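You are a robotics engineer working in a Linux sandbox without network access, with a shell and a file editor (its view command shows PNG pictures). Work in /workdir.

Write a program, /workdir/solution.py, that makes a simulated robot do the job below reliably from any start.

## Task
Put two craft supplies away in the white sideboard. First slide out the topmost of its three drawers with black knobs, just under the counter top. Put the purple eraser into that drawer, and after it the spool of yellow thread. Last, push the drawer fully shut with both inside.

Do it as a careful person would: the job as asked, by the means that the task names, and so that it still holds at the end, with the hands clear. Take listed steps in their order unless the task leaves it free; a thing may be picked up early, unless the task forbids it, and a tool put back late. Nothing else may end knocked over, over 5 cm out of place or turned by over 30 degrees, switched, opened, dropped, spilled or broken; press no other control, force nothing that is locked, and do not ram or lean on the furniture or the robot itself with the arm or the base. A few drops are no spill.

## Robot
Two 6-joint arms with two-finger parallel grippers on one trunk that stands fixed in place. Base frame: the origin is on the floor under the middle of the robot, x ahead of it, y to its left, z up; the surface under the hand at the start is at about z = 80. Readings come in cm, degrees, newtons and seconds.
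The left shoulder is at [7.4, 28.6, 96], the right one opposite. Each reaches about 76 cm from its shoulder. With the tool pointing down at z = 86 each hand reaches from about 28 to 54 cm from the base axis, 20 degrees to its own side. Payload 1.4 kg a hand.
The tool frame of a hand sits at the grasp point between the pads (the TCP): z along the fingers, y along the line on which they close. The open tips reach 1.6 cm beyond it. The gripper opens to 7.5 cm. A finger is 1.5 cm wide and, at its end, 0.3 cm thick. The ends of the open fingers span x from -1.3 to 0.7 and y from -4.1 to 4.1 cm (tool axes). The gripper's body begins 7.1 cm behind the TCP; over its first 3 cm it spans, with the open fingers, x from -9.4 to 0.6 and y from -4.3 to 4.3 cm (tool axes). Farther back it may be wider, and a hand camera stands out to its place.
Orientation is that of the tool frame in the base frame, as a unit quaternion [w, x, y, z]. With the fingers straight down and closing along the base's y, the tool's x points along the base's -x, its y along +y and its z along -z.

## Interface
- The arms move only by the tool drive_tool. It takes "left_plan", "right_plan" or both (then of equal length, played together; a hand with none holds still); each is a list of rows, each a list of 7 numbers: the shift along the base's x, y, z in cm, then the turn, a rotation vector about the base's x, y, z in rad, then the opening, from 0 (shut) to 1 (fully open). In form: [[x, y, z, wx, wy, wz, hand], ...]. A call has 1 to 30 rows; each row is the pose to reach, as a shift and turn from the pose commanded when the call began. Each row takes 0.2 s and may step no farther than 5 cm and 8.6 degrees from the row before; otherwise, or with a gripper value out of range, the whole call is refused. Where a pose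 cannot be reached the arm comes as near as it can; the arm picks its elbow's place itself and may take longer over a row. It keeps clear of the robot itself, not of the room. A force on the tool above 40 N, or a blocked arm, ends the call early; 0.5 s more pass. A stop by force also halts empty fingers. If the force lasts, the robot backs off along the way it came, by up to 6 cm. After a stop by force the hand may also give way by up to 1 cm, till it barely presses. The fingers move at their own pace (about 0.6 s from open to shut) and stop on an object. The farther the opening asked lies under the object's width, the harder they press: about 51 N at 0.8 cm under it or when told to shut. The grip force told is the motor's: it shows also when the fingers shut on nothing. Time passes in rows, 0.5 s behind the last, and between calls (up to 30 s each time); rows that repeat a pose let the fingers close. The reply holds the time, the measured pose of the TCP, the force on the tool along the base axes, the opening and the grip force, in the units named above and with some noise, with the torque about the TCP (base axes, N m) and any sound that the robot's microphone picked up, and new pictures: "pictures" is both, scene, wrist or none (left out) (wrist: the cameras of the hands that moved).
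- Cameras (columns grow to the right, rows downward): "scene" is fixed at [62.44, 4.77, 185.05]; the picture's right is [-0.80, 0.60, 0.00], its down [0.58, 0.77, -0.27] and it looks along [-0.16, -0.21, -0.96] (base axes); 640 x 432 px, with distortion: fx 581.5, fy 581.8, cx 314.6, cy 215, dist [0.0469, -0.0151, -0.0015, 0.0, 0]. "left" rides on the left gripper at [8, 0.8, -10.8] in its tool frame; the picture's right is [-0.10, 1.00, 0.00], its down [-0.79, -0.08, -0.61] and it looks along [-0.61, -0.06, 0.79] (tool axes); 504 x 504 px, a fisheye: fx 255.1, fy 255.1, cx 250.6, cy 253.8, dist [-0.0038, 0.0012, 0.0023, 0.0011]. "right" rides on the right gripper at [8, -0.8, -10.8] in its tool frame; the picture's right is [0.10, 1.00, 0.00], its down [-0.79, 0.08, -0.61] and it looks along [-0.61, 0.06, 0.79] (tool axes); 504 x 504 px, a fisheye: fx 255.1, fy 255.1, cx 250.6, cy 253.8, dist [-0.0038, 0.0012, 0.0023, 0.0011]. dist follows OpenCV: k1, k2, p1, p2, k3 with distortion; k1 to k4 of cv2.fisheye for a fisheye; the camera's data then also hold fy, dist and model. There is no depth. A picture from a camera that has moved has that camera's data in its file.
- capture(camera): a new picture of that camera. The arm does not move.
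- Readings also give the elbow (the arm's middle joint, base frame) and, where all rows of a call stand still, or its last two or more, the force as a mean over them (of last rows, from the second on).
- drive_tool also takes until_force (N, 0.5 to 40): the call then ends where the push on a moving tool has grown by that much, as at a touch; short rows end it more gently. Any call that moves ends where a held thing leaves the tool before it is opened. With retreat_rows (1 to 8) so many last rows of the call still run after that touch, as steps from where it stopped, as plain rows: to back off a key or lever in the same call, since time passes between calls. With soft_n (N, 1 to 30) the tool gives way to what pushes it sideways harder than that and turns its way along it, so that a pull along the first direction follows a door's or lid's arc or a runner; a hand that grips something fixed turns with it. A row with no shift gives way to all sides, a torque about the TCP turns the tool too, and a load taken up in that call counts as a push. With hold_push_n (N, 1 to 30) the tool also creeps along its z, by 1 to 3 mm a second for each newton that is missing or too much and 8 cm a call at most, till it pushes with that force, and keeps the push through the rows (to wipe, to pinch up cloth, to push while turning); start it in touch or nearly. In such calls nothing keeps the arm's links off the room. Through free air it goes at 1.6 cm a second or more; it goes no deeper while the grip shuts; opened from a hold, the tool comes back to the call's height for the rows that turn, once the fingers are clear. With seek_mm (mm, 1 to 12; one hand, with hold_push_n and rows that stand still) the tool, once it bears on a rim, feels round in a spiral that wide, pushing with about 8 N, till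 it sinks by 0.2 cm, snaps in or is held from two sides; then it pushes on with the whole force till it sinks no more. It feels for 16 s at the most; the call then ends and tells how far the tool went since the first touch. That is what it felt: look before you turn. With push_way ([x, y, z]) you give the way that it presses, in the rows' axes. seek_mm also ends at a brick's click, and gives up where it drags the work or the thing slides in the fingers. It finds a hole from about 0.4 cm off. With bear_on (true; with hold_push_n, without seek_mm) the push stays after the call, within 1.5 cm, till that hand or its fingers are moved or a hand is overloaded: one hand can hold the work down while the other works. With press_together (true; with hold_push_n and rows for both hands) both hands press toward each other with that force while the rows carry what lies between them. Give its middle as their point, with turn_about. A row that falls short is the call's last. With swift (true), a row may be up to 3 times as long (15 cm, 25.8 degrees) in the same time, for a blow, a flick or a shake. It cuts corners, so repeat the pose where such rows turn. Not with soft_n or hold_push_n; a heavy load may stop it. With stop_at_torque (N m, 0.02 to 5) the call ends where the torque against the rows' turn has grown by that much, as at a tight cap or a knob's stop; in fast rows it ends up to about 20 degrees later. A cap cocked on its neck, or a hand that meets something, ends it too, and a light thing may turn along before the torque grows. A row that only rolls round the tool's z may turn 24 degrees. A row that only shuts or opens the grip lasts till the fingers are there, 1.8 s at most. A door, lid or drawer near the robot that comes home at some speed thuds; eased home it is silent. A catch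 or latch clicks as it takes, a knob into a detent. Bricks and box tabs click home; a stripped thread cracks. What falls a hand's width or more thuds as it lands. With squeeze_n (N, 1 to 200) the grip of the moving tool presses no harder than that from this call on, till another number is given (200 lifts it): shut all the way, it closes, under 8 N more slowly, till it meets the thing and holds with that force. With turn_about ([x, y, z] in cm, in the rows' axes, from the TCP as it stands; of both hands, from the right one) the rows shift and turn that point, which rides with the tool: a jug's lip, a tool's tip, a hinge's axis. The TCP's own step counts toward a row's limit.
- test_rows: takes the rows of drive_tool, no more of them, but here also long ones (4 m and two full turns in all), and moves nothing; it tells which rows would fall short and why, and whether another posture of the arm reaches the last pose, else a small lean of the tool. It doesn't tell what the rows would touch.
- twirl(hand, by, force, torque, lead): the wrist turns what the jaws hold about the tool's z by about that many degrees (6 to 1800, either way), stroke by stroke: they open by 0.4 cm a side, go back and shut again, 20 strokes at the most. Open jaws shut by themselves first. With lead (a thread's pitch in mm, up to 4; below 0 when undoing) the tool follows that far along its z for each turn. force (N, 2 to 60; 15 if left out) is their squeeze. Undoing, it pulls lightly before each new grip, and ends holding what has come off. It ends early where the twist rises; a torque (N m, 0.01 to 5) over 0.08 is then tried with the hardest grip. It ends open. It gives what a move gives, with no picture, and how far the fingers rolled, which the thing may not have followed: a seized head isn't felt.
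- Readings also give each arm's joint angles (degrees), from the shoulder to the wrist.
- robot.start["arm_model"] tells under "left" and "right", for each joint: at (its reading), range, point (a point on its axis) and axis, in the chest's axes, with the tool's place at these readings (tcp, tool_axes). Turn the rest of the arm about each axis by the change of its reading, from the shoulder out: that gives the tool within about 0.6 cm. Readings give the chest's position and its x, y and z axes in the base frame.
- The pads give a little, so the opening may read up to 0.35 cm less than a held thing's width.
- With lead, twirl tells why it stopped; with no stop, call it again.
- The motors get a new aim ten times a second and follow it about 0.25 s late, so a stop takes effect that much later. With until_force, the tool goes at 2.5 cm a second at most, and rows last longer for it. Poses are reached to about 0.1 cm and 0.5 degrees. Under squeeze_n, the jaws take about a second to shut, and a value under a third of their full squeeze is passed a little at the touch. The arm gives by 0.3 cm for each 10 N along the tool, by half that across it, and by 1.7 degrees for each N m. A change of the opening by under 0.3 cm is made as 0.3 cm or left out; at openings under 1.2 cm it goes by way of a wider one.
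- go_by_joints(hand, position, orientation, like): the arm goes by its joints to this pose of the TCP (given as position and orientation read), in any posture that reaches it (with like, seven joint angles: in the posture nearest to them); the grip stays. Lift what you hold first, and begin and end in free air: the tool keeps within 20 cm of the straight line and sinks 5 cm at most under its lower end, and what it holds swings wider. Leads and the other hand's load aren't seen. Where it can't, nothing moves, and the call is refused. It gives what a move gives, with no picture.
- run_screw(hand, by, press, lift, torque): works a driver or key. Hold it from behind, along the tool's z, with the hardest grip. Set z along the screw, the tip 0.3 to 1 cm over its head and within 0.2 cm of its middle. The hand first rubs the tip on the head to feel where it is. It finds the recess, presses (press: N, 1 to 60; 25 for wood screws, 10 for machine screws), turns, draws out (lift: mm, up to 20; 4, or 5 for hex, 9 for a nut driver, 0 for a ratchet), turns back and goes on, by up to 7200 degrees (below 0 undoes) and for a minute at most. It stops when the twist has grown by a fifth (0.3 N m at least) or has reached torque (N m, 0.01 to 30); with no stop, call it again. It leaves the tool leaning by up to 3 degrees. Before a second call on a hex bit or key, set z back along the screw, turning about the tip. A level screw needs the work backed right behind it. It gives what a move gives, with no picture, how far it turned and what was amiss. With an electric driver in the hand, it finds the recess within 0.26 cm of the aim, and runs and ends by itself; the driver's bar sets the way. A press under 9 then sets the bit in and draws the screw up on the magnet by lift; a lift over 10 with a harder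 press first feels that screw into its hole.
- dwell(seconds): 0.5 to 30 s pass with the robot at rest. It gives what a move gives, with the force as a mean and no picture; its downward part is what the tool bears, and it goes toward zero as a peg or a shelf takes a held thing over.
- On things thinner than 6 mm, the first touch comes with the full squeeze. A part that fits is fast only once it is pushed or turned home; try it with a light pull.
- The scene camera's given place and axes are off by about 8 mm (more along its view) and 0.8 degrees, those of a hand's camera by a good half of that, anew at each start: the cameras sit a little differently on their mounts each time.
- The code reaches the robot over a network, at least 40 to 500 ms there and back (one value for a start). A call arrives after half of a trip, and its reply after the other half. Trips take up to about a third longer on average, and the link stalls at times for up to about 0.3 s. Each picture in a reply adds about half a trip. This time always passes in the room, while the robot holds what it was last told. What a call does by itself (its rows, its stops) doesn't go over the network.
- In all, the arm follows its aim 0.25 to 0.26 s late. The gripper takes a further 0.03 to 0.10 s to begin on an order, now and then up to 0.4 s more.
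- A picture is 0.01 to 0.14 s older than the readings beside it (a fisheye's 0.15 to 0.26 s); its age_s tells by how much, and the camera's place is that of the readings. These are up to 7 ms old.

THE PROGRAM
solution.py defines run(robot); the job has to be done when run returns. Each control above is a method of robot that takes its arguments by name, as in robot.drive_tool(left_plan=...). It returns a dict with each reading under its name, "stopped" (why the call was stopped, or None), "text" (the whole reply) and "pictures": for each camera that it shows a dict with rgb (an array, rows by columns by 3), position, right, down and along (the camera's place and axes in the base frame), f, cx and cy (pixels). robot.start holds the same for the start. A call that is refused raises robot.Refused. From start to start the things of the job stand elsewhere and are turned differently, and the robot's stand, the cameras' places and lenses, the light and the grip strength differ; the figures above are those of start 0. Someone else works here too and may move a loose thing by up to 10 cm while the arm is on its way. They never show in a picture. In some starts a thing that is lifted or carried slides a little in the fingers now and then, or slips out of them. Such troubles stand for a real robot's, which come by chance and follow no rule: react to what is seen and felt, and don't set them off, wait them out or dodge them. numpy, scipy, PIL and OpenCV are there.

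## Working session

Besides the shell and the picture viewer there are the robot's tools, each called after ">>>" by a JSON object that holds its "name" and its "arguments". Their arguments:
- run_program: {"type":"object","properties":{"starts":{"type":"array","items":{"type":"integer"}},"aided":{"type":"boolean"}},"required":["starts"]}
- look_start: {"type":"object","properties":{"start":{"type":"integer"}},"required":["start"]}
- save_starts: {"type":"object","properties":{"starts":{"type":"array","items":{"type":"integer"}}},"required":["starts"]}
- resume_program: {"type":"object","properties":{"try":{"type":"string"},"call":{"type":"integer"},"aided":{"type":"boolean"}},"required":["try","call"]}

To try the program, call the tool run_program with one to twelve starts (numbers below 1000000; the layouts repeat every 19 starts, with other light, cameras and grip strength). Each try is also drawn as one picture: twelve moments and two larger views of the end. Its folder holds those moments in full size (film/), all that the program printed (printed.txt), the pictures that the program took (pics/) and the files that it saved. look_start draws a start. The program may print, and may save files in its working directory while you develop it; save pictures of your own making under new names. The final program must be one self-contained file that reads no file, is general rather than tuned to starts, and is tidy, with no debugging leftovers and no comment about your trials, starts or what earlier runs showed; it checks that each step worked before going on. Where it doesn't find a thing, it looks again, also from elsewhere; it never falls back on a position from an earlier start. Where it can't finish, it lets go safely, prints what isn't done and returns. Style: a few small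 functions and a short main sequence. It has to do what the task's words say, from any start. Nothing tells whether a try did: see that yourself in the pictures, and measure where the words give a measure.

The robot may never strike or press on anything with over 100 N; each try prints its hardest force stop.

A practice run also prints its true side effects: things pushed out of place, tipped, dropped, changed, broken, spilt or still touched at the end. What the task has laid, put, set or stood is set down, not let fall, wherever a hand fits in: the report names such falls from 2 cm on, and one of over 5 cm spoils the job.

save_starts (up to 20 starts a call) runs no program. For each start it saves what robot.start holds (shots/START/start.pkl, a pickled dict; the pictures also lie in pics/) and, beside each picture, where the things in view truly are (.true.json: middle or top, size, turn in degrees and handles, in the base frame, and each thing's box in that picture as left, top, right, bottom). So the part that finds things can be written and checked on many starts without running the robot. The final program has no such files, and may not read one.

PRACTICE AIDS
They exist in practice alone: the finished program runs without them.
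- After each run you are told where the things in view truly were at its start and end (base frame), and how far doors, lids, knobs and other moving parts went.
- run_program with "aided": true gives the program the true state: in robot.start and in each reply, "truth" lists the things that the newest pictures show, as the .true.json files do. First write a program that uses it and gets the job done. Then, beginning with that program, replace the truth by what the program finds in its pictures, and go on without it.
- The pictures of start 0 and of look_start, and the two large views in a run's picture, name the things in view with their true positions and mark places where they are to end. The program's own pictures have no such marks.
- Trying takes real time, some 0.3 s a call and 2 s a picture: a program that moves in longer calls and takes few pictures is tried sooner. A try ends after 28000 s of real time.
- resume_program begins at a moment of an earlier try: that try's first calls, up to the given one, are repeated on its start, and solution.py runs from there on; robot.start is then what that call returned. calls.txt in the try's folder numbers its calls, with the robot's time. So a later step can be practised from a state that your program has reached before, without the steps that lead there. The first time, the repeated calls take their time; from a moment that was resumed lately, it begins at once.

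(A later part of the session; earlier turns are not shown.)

>>> {"name": "run_program", "arguments": {"starts": [100,101,102,103,104,105,106,107,108,109]}}

```text
start 100: the program ran to its end; ended at 189 s after 127 calls; force stops 0; side effects: none; picture: runs/024_start100/film.png
truly, at the start (base frame, cm): top sideboard drawer middle [74.0, -17.4, 62.7], slid to 0.0 (shut 0.0, open 40.8); eraser middle [63.6, -17.5, 80.6], turned 35.0 degrees; thread spool middle [56.4, -15.7, 82.2], turned 121.0 degrees; teaspoon middle [50.2, -31.8, 80.7], turned -45.0 degrees; heart pattern middle [32.2, -50.6, 80.0], its own corners [[34.6, -32.5, 80.0], [14.4, -54.3, 80.0], [29.7, -68.6, 80.0], [50.0, -46.9, 80.0]], 100% lying open; red patch middle [61.9, -19.4, 80.0], its own corners [[65.7, -4.8, 80.0], [46.9, -21.2, 80.0], [58.0, -34.1, 80.0], [76.9, -17.7, 80.0]], 100% lying open
truly, at the end (base frame, cm): top sideboard drawer middle [74.0, -17.4, 62.7], slid to -0.0 (shut 0.0, open 40.8); press dial middle [74.3, 2.0, 85.0], turned to 0.0 degrees (shut 0.0, open 270.0); heart pattern middle [32.2, -50.6, 80.0], its own corners [[34.6, -32.5, 80.0], [14.4, -54.3, 80.0], [29.7, -68.6, 80.0], [50.0, -46.9, 80.0]], 100% lying open; red patch middle [61.9, -19.4, 80.0], its own corners [[65.7, -4.8, 80.0], [46.9, -21.2, 80.0], [58.0, -34.1, 80.0], [76.9, -17.7, 80.0]], 100% lying open; press power key middle [79.4, 6.2, 83.2], slid to -0.0 (shut 0.0, open 0.2); teaspoon middle [50.2, -31.8, 80.7], turned -45.0 degrees; lint roller middle [56.9, -47.7, 82.6], turned -45.0 degrees; thread spool middle [48.0, -75.0, 89.2], turned -135.0 degrees; heat press middle [99.5, 4.4, 86.7], turned -135.0 degrees; small buttons drawer middle [56.0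, -71.4, 88.5], slid to 0.0 (shut 0.0, open 9.0)
truly, parts that move: top sideboard drawer slides from 0 (shut) to 408 (open) mm: 0 at the start, 0 to 252.4 on the way, -0 at the end; small buttons drawer slides from 0 (shut) to 90 (open) mm: 0 at the start, 0 to 0 on the way, 0 at the end; press dial turns from 0 (shut) to 270 (open) degrees: 0 at the start, 0 to 0 on the way, 0 at the end; press power key slides from 0 (shut) to 2 (open) mm: -0 at the start, -0 to -0 on the way, -0 at the end; middle sideboard drawer slides from 0 (shut) to 408 (open) mm: 0 at the start, 0 to 0 on the way, 0 at the end

start 101: the program ran to its end; ended at 199 s after 133 calls; force stops 0; side effects: none; picture: runs/024_start101/film.png
truly, at the start (base frame, cm): top sideboard drawer middle [70.4, -20.9, 62.7], slid to 0.0 (shut 0.0, open 40.8); eraser middle [54.2, -24.2, 80.6], turned -96.0 degrees; thread spool middle [59.0, -15.8, 82.2], turned -72.0 degrees; heart pattern middle [28.6, -54.1, 80.0], its own corners [[31.1, -36.1, 80.0], [10.8, -57.8, 80.0], [26.2, -72.1, 80.0], [46.5, -50.4, 80.0]], 100% lying open; teaspoon middle [46.7, -35.3, 80.7], turned -45.0 degrees; thread spool middle [44.5, -78.6, 89.2], turned -135.0 degrees; lint roller middle [53.4, -51.3, 82.6], turned -45.0 degrees; button middle [51.8, -71.5, 87.2], turned -135.0 degrees; pot lid middle [51.4, -72.2, 83.0], turned -135.0 degrees; small buttons drawer middle [52.5, -75.0, 88.5], slid to 0.0 (shut 0.0, open 9.0); small thread drawer middle [45.3, -82.2, 88.5], slid to 0.0 (shut 0.0, open 9.0); thread spool middle [43.9, -83.6, 89.2], turned -85.0 degrees; trimmings box middle [49.2, -78.8, 86.4], turned -135.0 degrees; small stones drawer middle [52.5, -75.0, 82.2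], slid to 0.0 (shut 0.0, open 9.0); small spares drawer middle [45.3, -82.2, 82.2], slid to 0.0 (shut 0.0, open 9.0); pot lid middle [53.5, -77.7, 83.0], turned -135.0 degrees
truly, at the end (base frame, cm): top sideboard drawer middle [70.4, -20.9, 62.7], slid to -0.0 (shut 0.0, open 40.8); press dial middle [70.8, -1.5, 85.0], turned to 0.0 degrees (shut 0.0, open 270.0); heart pattern middle [28.6, -54.1, 80.0], its own corners [[31.1, -36.1, 80.0], [10.8, -57.8, 80.0], [26.2, -72.1, 80.0], [46.5, -50.4, 80.0]], 100% lying open; red patch middle [58.3, -23.0, 80.0], its own corners [[62.2, -8.3, 80.0], [43.3, -24.8, 80.0], [54.5, -37.6, 80.0], [73.3, -21.2, 80.0]], 100% lying open; press power key middle [75.9, 2.6, 83.2], slid to -0.0 (shut 0.0, open 0.2); teaspoon middle [46.7, -35.3, 80.7], turned -45.0 degrees; lint roller middle [53.4, -51.3, 82.6], turned -45.0 degrees; button middle [49.0, -74.3, 87.2], turned -95.0 degrees; thread spool middle [44.5, -78.6, 89.2], turned -135.0 degrees; bead bowl middle [63.6, -45.2, 82.6], turned -135.0 degrees; pot lid middle [51.4, -72.2, 83.0], turned -135.0 degrees; heat press middle [96.0, 0.9, 86.7], turned -135.0 degrees; small buttons drawer middle [52.5, -75.0, 88.5], slid to 0.0 (shut 0.0, open 9.0)
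truly, parts that move: top sideboard drawer slides from 0 (shut) to 408 (open) mm: 0 at the start, 0 to 255.6 on the way, -0 at the end; small buttons drawer slides from 0 (shut) to 90 (open) mm: 0 at the start, 0 to 0 on the way, 0 at the end; small thread drawer slides from 0 (shut) to 90 (open) mm: 0 at the start, 0 to 0 on the way, 0 at the end; small stones drawer slides from 0 (shut) to 90 (open) mm: 0 at the start, 0 to 0 on the way, 0 at the end; small spares drawer slides from 0 (shut) to 90 (open) mm: 0 at the start, 0 to 0 on the way, 0 at the end; press dial turns from 0 (shut) to 270 (open) degrees: 0 at the start, 0 to 0 on the way, 0 at the end; press power key slides from 0 (shut) to 2 (open) mm: -0 at the start, -0 to -0 on the way, -0 at the end; middle sideboard drawer slides from 0 (shut) to 408 (open) mm: 0 at the start, 0 to 0 on the way, 0 at the end

start 102: the program ran to its end; ended at 172 s after 126 calls; force stops 0; side effects: none; picture: runs/024_start102/film.png
truly, at the start (base frame, cm): top sideboard drawer middle [70.4, -20.9, 62.7], slid to 0.0 (shut 0.0, open 40.8); eraser middle [57.6, -30.5, 80.6], turned -51.0 degrees; thread spool middle [62.5, -8.7, 82.2], turned -9.0 degrees; heart pattern middle [28.6, -54.1, 80.0], its own corners [[31.1, -36.1, 80.0], [10.8, -57.8, 80.0], [26.2, -72.1, 80.0], [46.5, -50.4, 80.0]], 100% lying open; teaspoon middle [46.7, -35.3, 80.7], turned -45.0 degrees; lint roller middle [53.4, -51.3, 82.6], turned -45.0 degrees; thread spool middle [44.5, -78.6, 89.2], turned -135.0 degrees; pot lid middle [51.4, -72.2, 83.0], turned -135.0 degrees; small buttons drawer middle [52.5, -75.0, 88.5], slid to 0.0 (shut 0.0, open 9.0); small thread drawer middle [45.3, -82.2, 88.5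], slid to 0.0 (shut 0.0, open 9.0); thread spool middle [43.9, -83.6, 89.2], turned -85.0 degrees; button middle [52.2, -77.5, 87.2], turned -15.0 degrees; small stones drawer middle [52.5, -75.0, 82.2], slid to 0.0 (shut 0.0, open 9.0); trimmings box middle [49.2, -78.8, 86.4], turned -135.0 degrees; bead bowl middle [63.6, -45.2, 82.6], turned -135.0 degrees; small spares drawer middle [45.3, -82.2, 82.2], slid to 0.0 (shut 0.0, open 9.0)
truly, at the end (base frame, cm): top sideboard drawer middle [70.4, -20.9, 62.7], slid to -0.0 (shut 0.0, open 40.8); press dial middle [70.8, -1.5, 85.0], turned to 0.0 degrees (shut 0.0, open 270.0); heart pattern middle [28.6, -54.1, 80.0], its own corners [[31.1, -36.1, 80.0], [10.8, -57.8, 80.0], [26.2, -72.1, 80.0], [46.5, -50.4, 80.0]], 100% lying open; red patch middle [58.3, -23.0, 80.0], its own corners [[62.2, -8.4, 80.0], [43.3, -24.8, 80.0], [54.5, -37.6, 80.0], [73.4, -21.2, 80.0]], 100% lying open; teaspoon middle [46.7, -35.3, 80.7], turned -45.0 degrees; lint roller middle [53.4, -51.3, 82.6], turned -45.0 degrees; bead bowl middle [63.6, -45.2, 82.6], turned -135.0 degrees; button middle [51.8, -71.5, 87.2], turned -135.0 degrees; button middle [49.0, -74.3, 87.2], turned -95.0 degrees; thread spool middle [44.5, -78.6, 89.2], turned -135.0 degrees; heat press middle [96.0, 0.9, 86.7], turned -135.0 degrees; pot lid middle [51.4, -72.2, 83.0], turned -135.0 degrees
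truly, parts that move: top sideboard drawer slides from 0 (shut) to 408 (open) mm: 0 at the start, 0 to 247 on the way, -0 at the end; small buttons drawer slides from 0 (shut) to 90 (open) mm: 0 at the start, 0 to 0 on the way, 0 at the end; small thread drawer slides from 0 (shut) to 90 (open) mm: 0 at the start, 0 to 0 on the way, 0 at the end; small stones drawer slides from 0 (shut) to 90 (open) mm: 0 at the start, 0 to 0 on the way, 0 at the end; small spares drawer slides from 0 (shut) to 90 (open) mm: 0 at the start, 0 to 0 on the way, 0 at the end; press dial turns from 0 (shut) to 270 (open) degrees: 0 at the start, 0 to 0 on the way, 0 at the end; press power key slides from 0 (shut) to 2 (open) mm: -0 at the start, -0 to -0 on the way, -0 at the end; middle sideboard drawer slides from 0 (shut) to 408 (open) mm: 0 at the start, 0 to 0 on the way, 0 at the end

start 103: the program ran to its end; ended at 196 s after 133 calls; force stops 0; side effects: none; picture: runs/024_start103/film.png
truly, at the start (base frame, cm): top sideboard drawer middle [70.4, -20.9, 62.7], slid to 0.0 (shut 0.0, open 40.8); eraser middle [48.9, -27.3, 80.6], turned 95.0 degrees; thread spool middle [57.6, -25.9, 82.2], turned -62.0 degrees; teaspoon middle [46.7, -35.4, 80.7], turned -45.0 degrees; red patch middle [58.3, -23.0, 80.0], its own corners [[62.2, -8.4, 80.0], [43.3, -24.8, 80.0], [54.5, -37.6, 80.0], [73.3, -21.2, 80.0]], 100% lying open; heart pattern middle [28.6, -54.1, 80.0], its own corners [[31.1, -36.1, 80.0], [10.8, -57.8, 80.0], [26.2, -72.1, 80.0], [46.4, -50.4, 80.0]], 100% lying open; bead bowl middle [63.6, -45.3, 82.6], turned -135.0 degrees; lint roller middle [53.4, -51.3, 82.6], turned -45.0 degrees
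truly, at the end (base frame, cm): top sideboard drawer middle [70.4, -20.9, 62.7], slid to -0.0 (shut 0.0, open 40.8); press dial middle [70.8, -1.5, 85.0], turned to 0.0 degrees (shut 0.0, open 270.0); heart pattern middle [28.6, -54.1, 80.0], its own corners [[31.1, -36.1, 80.0], [10.8, -57.8, 80.0], [26.2, -72.1, 80.0], [46.4, -50.4, 80.0]], 100% lying open; red patch middle [58.4, -23.0, 80.0], its own corners [[62.3, -8.4, 80.0], [43.4, -24.7, 80.0], [54.3, -37.5, 80.0], [73.4, -21.4, 80.0]], 100% lying open; press power key middle [75.9, 2.6, 83.2], slid to -0.0 (shut 0.0, open 0.2); teaspoon middle [46.7, -35.4, 80.7], turned -45.0 degrees; lint roller middle [53.4, -51.3, 82.6], turned -45.0 degrees; bead bowl middle [63.6, -45.3, 82.6], turned -135.0 degrees; thread spool middle [44.5, -78.6, 89.2], turned -135.0 degrees; heat press middle [96.0, 0.9, 86.7], turned -135.0 degrees; pot lid middle [51.4, -72.2, 83.0], turned -135.0 degrees
truly, parts that move: top sideboard drawer slides from 0 (shut) to 408 (open) mm: 0 at the start, 0 to 251.1 on the way, -0 at the end; small buttons drawer slides from 0 (shut) to 90 (open) mm: 0 at the start, 0 to 0 on the way, 0 at the end; press dial turns from 0 (shut) to 270 (open) degrees: 0 at the start, 0 to 0 on the way, 0 at the end; press power key slides from 0 (shut) to 2 (open) mm: -0 at the start, -0 to -0 on the way, -0 at the end; middle sideboard drawer slides from 0 (shut) to 408 (open) mm: 0 at the start, 0 to 0 on the way, 0 at the end; left sideboard door turns from 0 (shut) to 108 (open) degrees: 0 at the start, 0 to 0 on the way, 0 at the end

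start 104: the program ran to its end; ended at 192 s after 136 calls; force stops 0; side effects: none; picture: runs/024_start104/film.png
truly, at the start (base frame, cm): top sideboard drawer middle [70.4, -20.9, 62.7], slid to 0.0 (shut 0.0, open 40.8); eraser middle [62.7, -30.1, 80.6], turned -177.0 degrees; thread spool middle [58.6, -15.5, 82.2], turned -91.0 degrees; heart pattern middle [28.6, -54.1, 80.0], its own corners [[31.1, -36.1, 80.0], [10.8, -57.8, 80.0], [26.2, -72.1, 80.0], [46.5, -50.4, 80.0]], 100% lying open; teaspoon middle [46.7, -35.3, 80.7], turned -45.0 degrees; thread spool middle [44.5, -78.6, 89.2], turned -135.0 degrees; lint roller middle [53.4, -51.3, 82.6], turned -45.0 degrees; pot lid middle [51.4, -72.2, 83.0], turned -135.0 degrees; small buttons drawer middle [52.5, -75.0, 88.5], slid to 0.0 (shut 0.0, open 9.0); small thread drawer middle [45.3, -82.2, 88.5], slid to 0.0 (shut 0.0, open 9.0); thread spool middle [43.9, -83.6, 89.2], turned -85.0 degrees; trimmings box middle [49.2, -78.8, 86.4], turned -135.0 degrees; small stones drawer middle [52.5, -75.0, 82.2], slid to 0.0 (shut 0.0, open 9.0); small spares drawer middle [45.3, -82.2, 82.2], slid to 0.0 (shut 0.0, open 9.0); pot lid middle [53.5, -77.7, 83.0], turned -135.0 degrees; bead bowl middle [63.6, -45.2, 82.6], turned -135.0 degrees
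truly, at the end (base frame, cm): top sideboard drawer middle [70.4, -20.9, 62.7], slid to -0.0 (shut 0.0, open 40.8); press dial middle [70.8, -1.5, 85.0], turned to 0.0 degrees (shut 0.0, open 270.0); heart pattern middle [28.6, -54.1, 80.0], its own corners [[31.1, -36.1, 80.0], [10.8, -57.8, 80.0], [26.2, -72.1, 80.0], [46.5, -50.4, 80.0]], 100% lying open; red patch middle [58.3, -23.0, 80.0], its own corners [[62.2, -8.3, 80.0], [43.3, -24.8, 80.0], [54.5, -37.6, 80.0], [73.4, -21.2, 80.0]], 100% lying open; press power key middle [75.9, 2.6, 83.2], slid to -0.0 (shut 0.0, open 0.2); teaspoon middle [46.7, -35.3, 80.7], turned -45.0 degrees; lint roller middle [53.4, -51.3, 82.6], turned -45.0 degrees; button middle [51.8, -71.5, 87.2], turned -135.0 degrees; button middle [49.0, -74.3, 87.2], turned -95.0 degrees; bead bowl middle [63.6, -45.2, 82.6], turned -135.0 degrees; thread spool middle [44.5, -78.6, 89.2], turned -135.0 degrees; heat press middle [96.0, 0.9, 86.7], turned -135.0 degrees; pot lid middle [51.4, -72.2, 83.0], turned -135.0 degrees
truly, parts that move: top sideboard drawer slides from 0 (shut) to 408 (open) mm: 0 at the start, 0 to 251.7 on the way, -0 at the end; small buttons drawer slides from 0 (shut) to 90 (open) mm: 0 at the start, 0 to 0 on the way, 0 at the end; small thread drawer slides from 0 (shut) to 90 (open) mm: 0 at the start, 0 to 0 on the way, 0 at the end; small stones drawer slides from 0 (shut) to 90 (open) mm: 0 at the start, 0 to 0 on the way, 0 at the end; small spares drawer slides from 0 (shut) to 90 (open) mm: 0 at the start, 0 to 0 on the way, 0 at the end; press dial turns from 0 (shut) to 270 (open) degrees: 0 at the start, 0 to 0 on the way, 0 at the end; press power key slides from 0 (shut) to 2 (open) mm: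 -0 at the start, -0 to -0 on the way, -0 at the end; middle sideboard drawer slides from 0 (shut) to 408 (open) mm: 0 at the start, 0 to 0 on the way, 0 at the end

start 105: the program ran to its end; ended at 194 s after 134 calls; force stops 0; side effects: none; picture: runs/024_start105/film.png
truly, at the start (base frame, cm): top sideboard drawer middle [70.4, -20.9, 62.7], slid to 0.0 (shut 0.0, open 40.8); eraser middle [60.3, -28.8, 80.6], turned 51.0 degrees; thread spool middle [54.5, -20.4, 82.2], turned 24.0 degrees; heart pattern middle [28.6, -54.1, 80.0], its own corners [[31.1, -36.1, 80.0], [10.8, -57.8, 80.0], [26.2, -72.1, 80.0], [46.5, -50.4, 80.0]], 100% lying open; teaspoon middle [46.7, -35.3, 80.7], turned -45.0 degrees; thread spool middle [44.5, -78.6, 89.2], turned -135.0 degrees; lint roller middle [53.4, -51.3, 82.6], turned -45.0 degrees; pot lid middle [51.4, -72.2, 83.0], turned -135.0 degrees; small buttons drawer middle [52.5, -75.0, 88.5], slid to 0.0 (shut 0.0, open 9.0); small thread drawer middle [45.3, -82.2, 88.5], slid to 0.0 (shut 0.0, open 9.0); thread spool middle [43.9, -83.6, 89.2], turned -85.0 degrees; trimmings box middle [49.2, -78.8, 86.4], turned -135.0 degrees; small stones drawer middle [52.5, -75.0, 82.2], slid to 0.0 (shut 0.0, open 9.0); small spares drawer middle [45.3, -82.2, 82.2], slid to 0.0 (shut 0.0, open 9.0); pot lid middle [53.5, -77.7, 83.0], turned -135.0 degrees
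truly, at the end (base frame, cm): top sideboard drawer middle [70.4, -20.9, 62.7], slid to -0.0 (shut 0.0, open 40.8); press dial middle [70.8, -1.5, 85.0], turned to 0.0 degrees (shut 0.0, open 270.0); heart pattern middle [28.6, -54.1, 80.0], its own corners [[31.1, -36.1, 80.0], [10.8, -57.8, 80.0], [26.2, -72.1, 80.0], [46.5, -50.4, 80.0]], 100% lying open; red patch middle [58.3, -23.0, 80.0], its own corners [[62.2, -8.4, 80.0], [43.3, -24.8, 80.0], [54.5, -37.6, 80.0], [73.3, -21.2, 80.0]], 100% lying open; press power key middle [75.9, 2.6, 83.2], slid to -0.0 (shut 0.0, open 0.2); teaspoon middle [46.7, -35.3, 80.7], turned -45.0 degrees; lint roller middle [53.4, -51.3, 82.6], turned -45.0 degrees; button middle [51.8, -71.5, 87.2], turned -135.0 degrees; thread spool middle [44.5, -78.6, 89.2], turned -135.0 degrees; bead bowl middle [63.6, -45.2, 82.6], turned -135.0 degrees; pot lid middle [51.4, -72.2, 83.0], turned -135.0 degrees; heat press middle [96.0, 0.9, 86.7], turned -135.0 degrees; small buttons drawer middle [52.5, -75.0, 88.5], slid to 0.0 (shut 0.0, open 9.0)
truly, parts that move: top sideboard drawer slides from 0 (shut) to 408 (open) mm: 0 at the start, 0 to 248 on the way, -0 at the end; small buttons drawer slides from 0 (shut) to 90 (open) mm: 0 at the start, 0 to 0 on the way, 0 at the end; small thread drawer slides from 0 (shut) to 90 (open) mm: 0 at the start, 0 to 0 on the way, 0 at the end; small stones drawer slides from 0 (shut) to 90 (open) mm: 0 at the start, 0 to 0 on the way, 0 at the end; small spares drawer slides from 0 (shut) to 90 (open) mm: 0 at the start, 0 to 0 on the way, 0 at the end; press dial turns from 0 (shut) to 270 (open) degrees: 0 at the start, 0 to 0 on the way, 0 at the end; press power key slides from 0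 (shut) to 2 (open) mm: -0 at the start, -0 to -0 on the way, -0 at the end; middle sideboard drawer slides from 0 (shut) to 408 (open) mm: 0 at the start, 0 to 0 on the way, 0 at the end

start 106: the program ran to its end; ended at 193 s after 131 calls; force stops 0; side effects: none; picture: runs/024_start106/film.png
truly, at the start (base frame, cm): top sideboard drawer middle [70.4, -20.9, 62.7], slid to 0.0 (shut 0.0, open 40.8); eraser middle [55.9, -29.2, 80.6], turned -11.0 degrees; thread spool middle [60.0, -18.5, 82.2], turned -158.0 degrees; heart pattern middle [28.6, -54.1, 80.0], its own corners [[31.1, -36.1, 80.0], [10.8, -57.8, 80.0], [26.2, -72.1, 80.0], [46.5, -50.4, 80.0]], 100% lying open; teaspoon middle [46.7, -35.3, 80.7], turned -45.0 degrees; thread spool middle [44.5, -78.6, 89.2], turned -135.0 degrees; lint roller middle [53.4, -51.3, 82.6], turned -45.0 degrees; button middle [51.8, -71.5, 87.2], turned -135.0 degrees; pot lid middle [51.4, -72.2, 83.0], turned -135.0 degrees; small buttons drawer middle [52.5, -75.0, 88.5], slid to 0.0 (shut 0.0, open 9.0); small thread drawer middle [45.3, -82.2, 88.5], slid to 0.0 (shut 0.0, open 9.0); thread spool middle [43.9, -83.6, 89.2], turned -85.0 degrees; trimmings box middle [49.2, -78.8, 86.4], turned -135.0 degrees; small stones drawer middle [52.5, -75.0, 82.2], slid to 0.0 (shut 0.0, open 9.0); small spares drawer middle [45.3, -82.2, 82.2], slid to 0.0 (shut 0.0, open 9.0)
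truly, at the end (base frame, cm): top sideboard drawer middle [70.4, -20.9, 62.7], slid to -0.0 (shut 0.0, open 40.8); press dial middle [70.8, -1.5, 85.0], turned to 0.0 degrees (shut 0.0, open 270.0); heart pattern middle [28.6, -54.1, 80.0], its own corners [[31.1, -36.1, 80.0], [10.8, -57.8, 80.0], [26.2, -72.1, 80.0], [46.5, -50.4, 80.0]], 100% lying open; red patch middle [58.3, -23.0, 80.0], its own corners [[62.2, -8.4, 80.0], [43.3, -24.8, 80.0], [54.5, -37.6, 80.0], [73.4, -21.2, 80.0]], 100% lying open; press power key middle [75.9, 2.6, 83.2], slid to -0.0 (shut 0.0, open 0.2); teaspoon middle [46.7, -35.3, 80.7], turned -45.0 degrees; lint roller middle [53.4, -51.3, 82.6], turned -45.0 degrees; button middle [49.0, -74.3, 87.2], turned -95.0 degrees; bead bowl middle [63.6, -45.2, 82.6], turned -135.0 degrees; thread spool middle [44.5, -78.6, 89.2], turned -135.0 degrees; pot lid middle [51.4, -72.2, 83.0], turned -135.0 degrees; heat press middle [96.0, 0.9, 86.7], turned -135.0 degrees
truly, parts that move: top sideboard drawer slides from 0 (shut) to 408 (open) mm: 0 at the start, 0 to 252.6 on the way, -0 at the end; small buttons drawer slides from 0 (shut) to 90 (open) mm: 0 at the start, 0 to 0 on the way, 0 at the end; small thread drawer slides from 0 (shut) to 90 (open) mm: 0 at the start, 0 to 0 on the way, 0 at the end; small stones drawer slides from 0 (shut) to 90 (open) mm: 0 at the start, 0 to 0 on the way, 0 at the end; small spares drawer slides from 0 (shut) to 90 (open) mm: 0 at the start, 0 to 0 on the way, 0 at the end; press dial turns from 0 (shut) to 270 (open) degrees: 0 at the start, 0 to 0 on the way, 0 at the end; press power key slides from 0 (shut) to 2 (open) mm: -0 at the start, -0 to -0 on the way, -0 at the end; middle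 sideboard drawer slides from 0 (shut) to 408 (open) mm: 0 at the start, 0 to 0 on the way, 0 at the end

start 107: the program ran to its end; ended at 200 s after 131 calls; force stops 0; side effects: none; picture: runs/024_start107/film.png
truly, at the start (base frame, cm): top sideboard drawer middle [70.4, -20.9, 62.7], slid to 0.0 (shut 0.0, open 40.8); eraser middle [56.4, -23.5, 80.6], turned 118.0 degrees; thread spool middle [64.5, -24.0, 82.2], turned 129.0 degrees; teaspoon middle [46.7, -35.3, 80.7], turned -45.0 degrees; red patch middle [58.3, -23.0, 80.0], its own corners [[62.2, -8.4, 80.0], [43.3, -24.8, 80.0], [54.5, -37.6, 80.0], [73.4, -21.2, 80.0]], 100% lying open; heart pattern middle [28.6, -54.1, 80.0], its own corners [[31.1, -36.1, 80.0], [10.8, -57.8, 80.0], [26.2, -72.1, 80.0], [46.5, -50.4, 80.0]], 100% lying open; bead bowl middle [63.6, -45.2, 82.6], turned -135.0 degrees; lint roller middle [53.4, -51.3, 82.6], turned -45.0 degrees
truly, at the end (base frame, cm): top sideboard drawer middle [70.4, -20.9, 62.7], slid to -0.0 (shut 0.0, open 40.8); press dial middle [70.8, -1.5, 85.0], turned to 0.0 degrees (shut 0.0, open 270.0); heart pattern middle [28.6, -54.1, 80.0], its own corners [[31.1, -36.1, 80.0], [10.8, -57.8, 80.0], [26.2, -72.1, 80.0], [46.5, -50.4, 80.0]], 100% lying open; press power key middle [75.9, 2.6, 83.2], slid to -0.0 (shut 0.0, open 0.2); red patch middle [58.2, -23.1, 80.1], its own corners [[61.4, -8.5, 80.0], [43.3, -25.2, 80.0], [54.7, -37.8, 80.0], [73.1, -20.9, 80.0]], 100% lying open; teaspoon middle [46.7, -35.3, 80.7], turned -45.0 degrees; lint roller middle [53.4, -51.3, 82.6], turned -45.0 degrees; bead bowl middle [63.6, -45.2, 82.6], turned -135.0 degrees; button middle [49.0, -74.3, 87.2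], turned -95.0 degrees; thread spool middle [44.5, -78.6, 89.2], turned -135.0 degrees; pot lid middle [51.4, -72.2, 83.0], turned -135.0 degrees; heat press middle [96.0, 0.9, 86.7], turned -135.0 degrees
truly, parts that move: top sideboard drawer slides from 0 (shut) to 408 (open) mm: 0 at the start, 0 to 252 on the way, -0 at the end; small buttons drawer slides from 0 (shut) to 90 (open) mm: 0 at the start, 0 to 0 on the way, 0 at the end; press dial turns from 0 (shut) to 270 (open) degrees: 0 at the start, 0 to 0 on the way, 0 at the end; press power key slides from 0 (shut) to 2 (open) mm: -0 at the start, -0 to -0 on the way, -0 at the end; middle sideboard drawer slides from 0 (shut) to 408 (open) mm: 0 at the start, 0 to 0 on the way, 0 at the end

start 108: the program ran to its end; ended at 231 s after 139 calls; force stops 0; side effects: none; picture: runs/024_start108/film.png
truly, at the start (base frame, cm): top sideboard drawer middle [66.9, -31.5, 62.7], slid to 0.0 (shut 0.0, open 40.8); eraser middle [44.5, -32.2, 80.6], turned 143.0 degrees; thread spool middle [61.2, -36.5, 82.2], turned -45.0 degrees; teaspoon middle [43.1, -46.0, 80.7], turned -45.0 degrees; red patch middle [54.8, -33.6, 80.0], its own corners [[58.7, -19.0, 80.0], [39.8, -35.4, 80.0], [50.9, -48.2, 80.0], [69.8, -31.8, 80.0]], 100% lying open; heart pattern middle [25.1, -64.7, 80.0], its own corners [[27.6, -46.7, 80.0], [7.3, -68.4, 80.0], [22.7, -82.7, 80.0], [42.9, -61.0, 80.0]], 100% lying open; lint roller middle [49.9, -61.9, 82.6], turned -45.0 degrees; bead bowl middle [60.1, -55.9, 82.6], turned -135.0 degrees; press dial middle [67.3, -12.1, 85.0], turned to 0.0 degrees (shut 0.0, open 270.0)
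truly, at the end (base frame, cm): top sideboard drawer middle [66.9, -31.5, 62.7], slid to 0.0 (shut 0.0, open 40.8); eraser middle [63.6, -31.1, 58.1], turned -136.0 degrees; thread spool middle [71.2, -23.0, 59.7], turned 8.0 degrees; press dial middle [67.3, -12.1, 85.0], turned to 0.0 degrees (shut 0.0, open 270.0); press power key middle [72.3, -8.0, 83.2], slid to -0.0 (shut 0.0, open 0.2); red patch middle [54.8, -33.6, 80.0], its own corners [[58.6, -19.0, 80.0], [39.8, -35.5, 80.0], [51.0, -48.2, 80.0], [69.8, -31.8, 80.0]], 100% lying open; teaspoon middle [43.1, -46.0, 80.7], turned -45.0 degrees; heat press middle [92.5, -9.7, 86.7], turned -135.0 degrees
truly, parts that move: top sideboard drawer slides from 0 (shut) to 408 (open) mm: 0 at the start, 0 to 258 on the way, 0 at the end; press dial turns from 0 (shut) to 270 (open) degrees: 0 at the start, 0 to 0 on the way, 0 at the end; press power key slides from 0 (shut) to 2 (open) mm: -0 at the start, -0 to -0 on the way, -0 at the end; middle sideboard drawer slides from 0 (shut) to 408 (open) mm: 0 at the start, 0 to 0 on the way, 0 at the end

start 109: the program ran to its end; ended at 189 s after 136 calls; force stops 0; side effects: none; picture: runs/024_start109/film.png
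truly, at the start (base frame, cm): top sideboard drawer middle [70.4, -20.9, 62.7], slid to 0.0 (shut 0.0, open 40.8); eraser middle [54.0, -16.0, 80.6], turned -158.0 degrees; thread spool middle [62.7, -24.2, 82.2], turned 95.0 degrees; heart pattern middle [28.6, -54.1, 80.0], its own corners [[31.1, -36.1, 80.0], [10.8, -57.8, 80.0], [26.2, -72.1, 80.0], [46.5, -50.4, 80.0]], 100% lying open; teaspoon middle [46.7, -35.3, 80.7], turned -45.0 degrees; thread spool middle [44.5, -78.6, 89.2], turned -135.0 degrees; lint roller middle [53.4, -51.3, 82.6], turned -45.0 degrees; button middle [51.8, -71.5, 87.2], turned -135.0 degrees; pot lid middle [51.4, -72.2, 83.0], turned -135.0 degrees; small buttons drawer middle [52.5, -75.0, 88.5], slid to 0.0 (shut 0.0, open 9.0); small thread drawer middle [45.3, -82.2, 88.5], slid to 0.0 (shut 0.0, open 9.0); thread spool middle [43.9, -83.6, 89.2], turned -85.0 degrees; button middle [52.2, -77.5, 87.2], turned -15.0 degrees; trimmings box middle [49.2, -78.8, 86.4], turned -135.0 degrees; small stones drawer middle [52.5, -75.0, 82.2], slid to 0.0 (shut 0.0, open 9.0); small spares drawer middle [45.3, -82.2, 82.2], slid to 0.0 (shut 0.0, open 9.0)
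truly, at the end (base frame, cm): top sideboard drawer middle [70.4, -20.9, 62.7], slid to -0.0 (shut 0.0, open 40.8); press dial middle [70.8, -1.5, 85.0], turned to 0.0 degrees (shut 0.0, open 270.0); heart pattern middle [28.6, -54.1, 80.0], its own corners [[31.1, -36.1, 80.0], [10.8, -57.8, 80.0], [26.2, -72.1, 80.0], [46.5, -50.4, 80.0]], 100% lying open; red patch middle [58.3, -23.0, 80.0], its own corners [[62.2, -8.4, 80.0], [43.3, -24.8, 80.0], [54.5, -37.6, 80.0], [73.4, -21.2, 80.0]], 100% lying open; press power key middle [75.9, 2.6, 83.2], slid to -0.0 (shut 0.0, open 0.2); teaspoon middle [46.7, -35.3, 80.7], turned -45.0 degrees; lint roller middle [53.4, -51.3, 82.6], turned -45.0 degrees; button middle [49.0, -74.3, 87.2], turned -95.0 degrees; thread spool middle [44.5, -78.6, 89.2], turned -135.0 degrees; bead bowl middle [63.6, -45.2, 82.6], turned -135.0 degrees; pot lid middle [51.4, -72.2, 83.0], turned -135.0 degrees; heat press middle [96.0, 0.9, 86.7], turned -135.0 degrees; small buttons drawer middle [52.5, -75.0, 88.5], slid to 0.0 (shut 0.0, open 9.0)
truly, parts that move: top sideboard drawer slides from 0 (shut) to 408 (open) mm: 0 at the start, 0 to 247.9 on the way, -0 at the end; small buttons drawer slides from 0 (shut) to 90 (open) mm: 0 at the start, 0 to 0 on the way, 0 at the end; small thread drawer slides from 0 (shut) to 90 (open) mm: 0 at the start, 0 to 0 on the way, 0 at the end; small stones drawer slides from 0 (shut) to 90 (open) mm: 0 at the start, 0 to 0 on the way, 0 at the end; small spares drawer slides from 0 (shut) to 90 (open) mm: 0 at the start, 0 to 0 on the way, 0 at the end; press dial turns from 0 (shut) to 270 (open) degrees: 0 at the start, 0 to 0 on the way, 0 at the end; press power key slides from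 0 (shut) to 2 (open) mm: -0 at the start, -0 to -0 on the way, -0 at the end; middle sideboard drawer slides from 0 (shut) to 408 (open) mm: 0 at the start, 0 to 0 on the way, 0 at the end
```

```bash
cd /workdir && cat runs/024*/printed.txt | wc -c; cat > last.py <<'E'
# per run: last right-hand picture (drawer open) and the last film frame
import sys,glob,cv2,numpy as np
ims=[]
for d in sorted(glob.glob('runs/*')):
    if not int(sys.argv[1])<=int(d[5:8])<=int(sys.argv[-1]): continue
    f=sorted(glob.glob(d+'/pics/*right.png'))[-1]
    a=cv2.resize(cv2.imread(f)[0:270,117:387],(250,250))
    b=cv2.imread(d+'/film.png')[400:600,972:1268];b=cv2.resize(b,(250,169))
    im=np.vstack([a,b]);cv2.putText(im,d[9:],(3,14),0,.5,(0,255,0),1);ims.append(im)
while len(ims)%5: ims.append(ims[0]*0)
cv2.imwrite('tmp/a.png',np.vstack([np.hstack(ims[i:i+5]) for i in range(0,len(ims),5)]))
E
python last.py 24
```

```text
0
```

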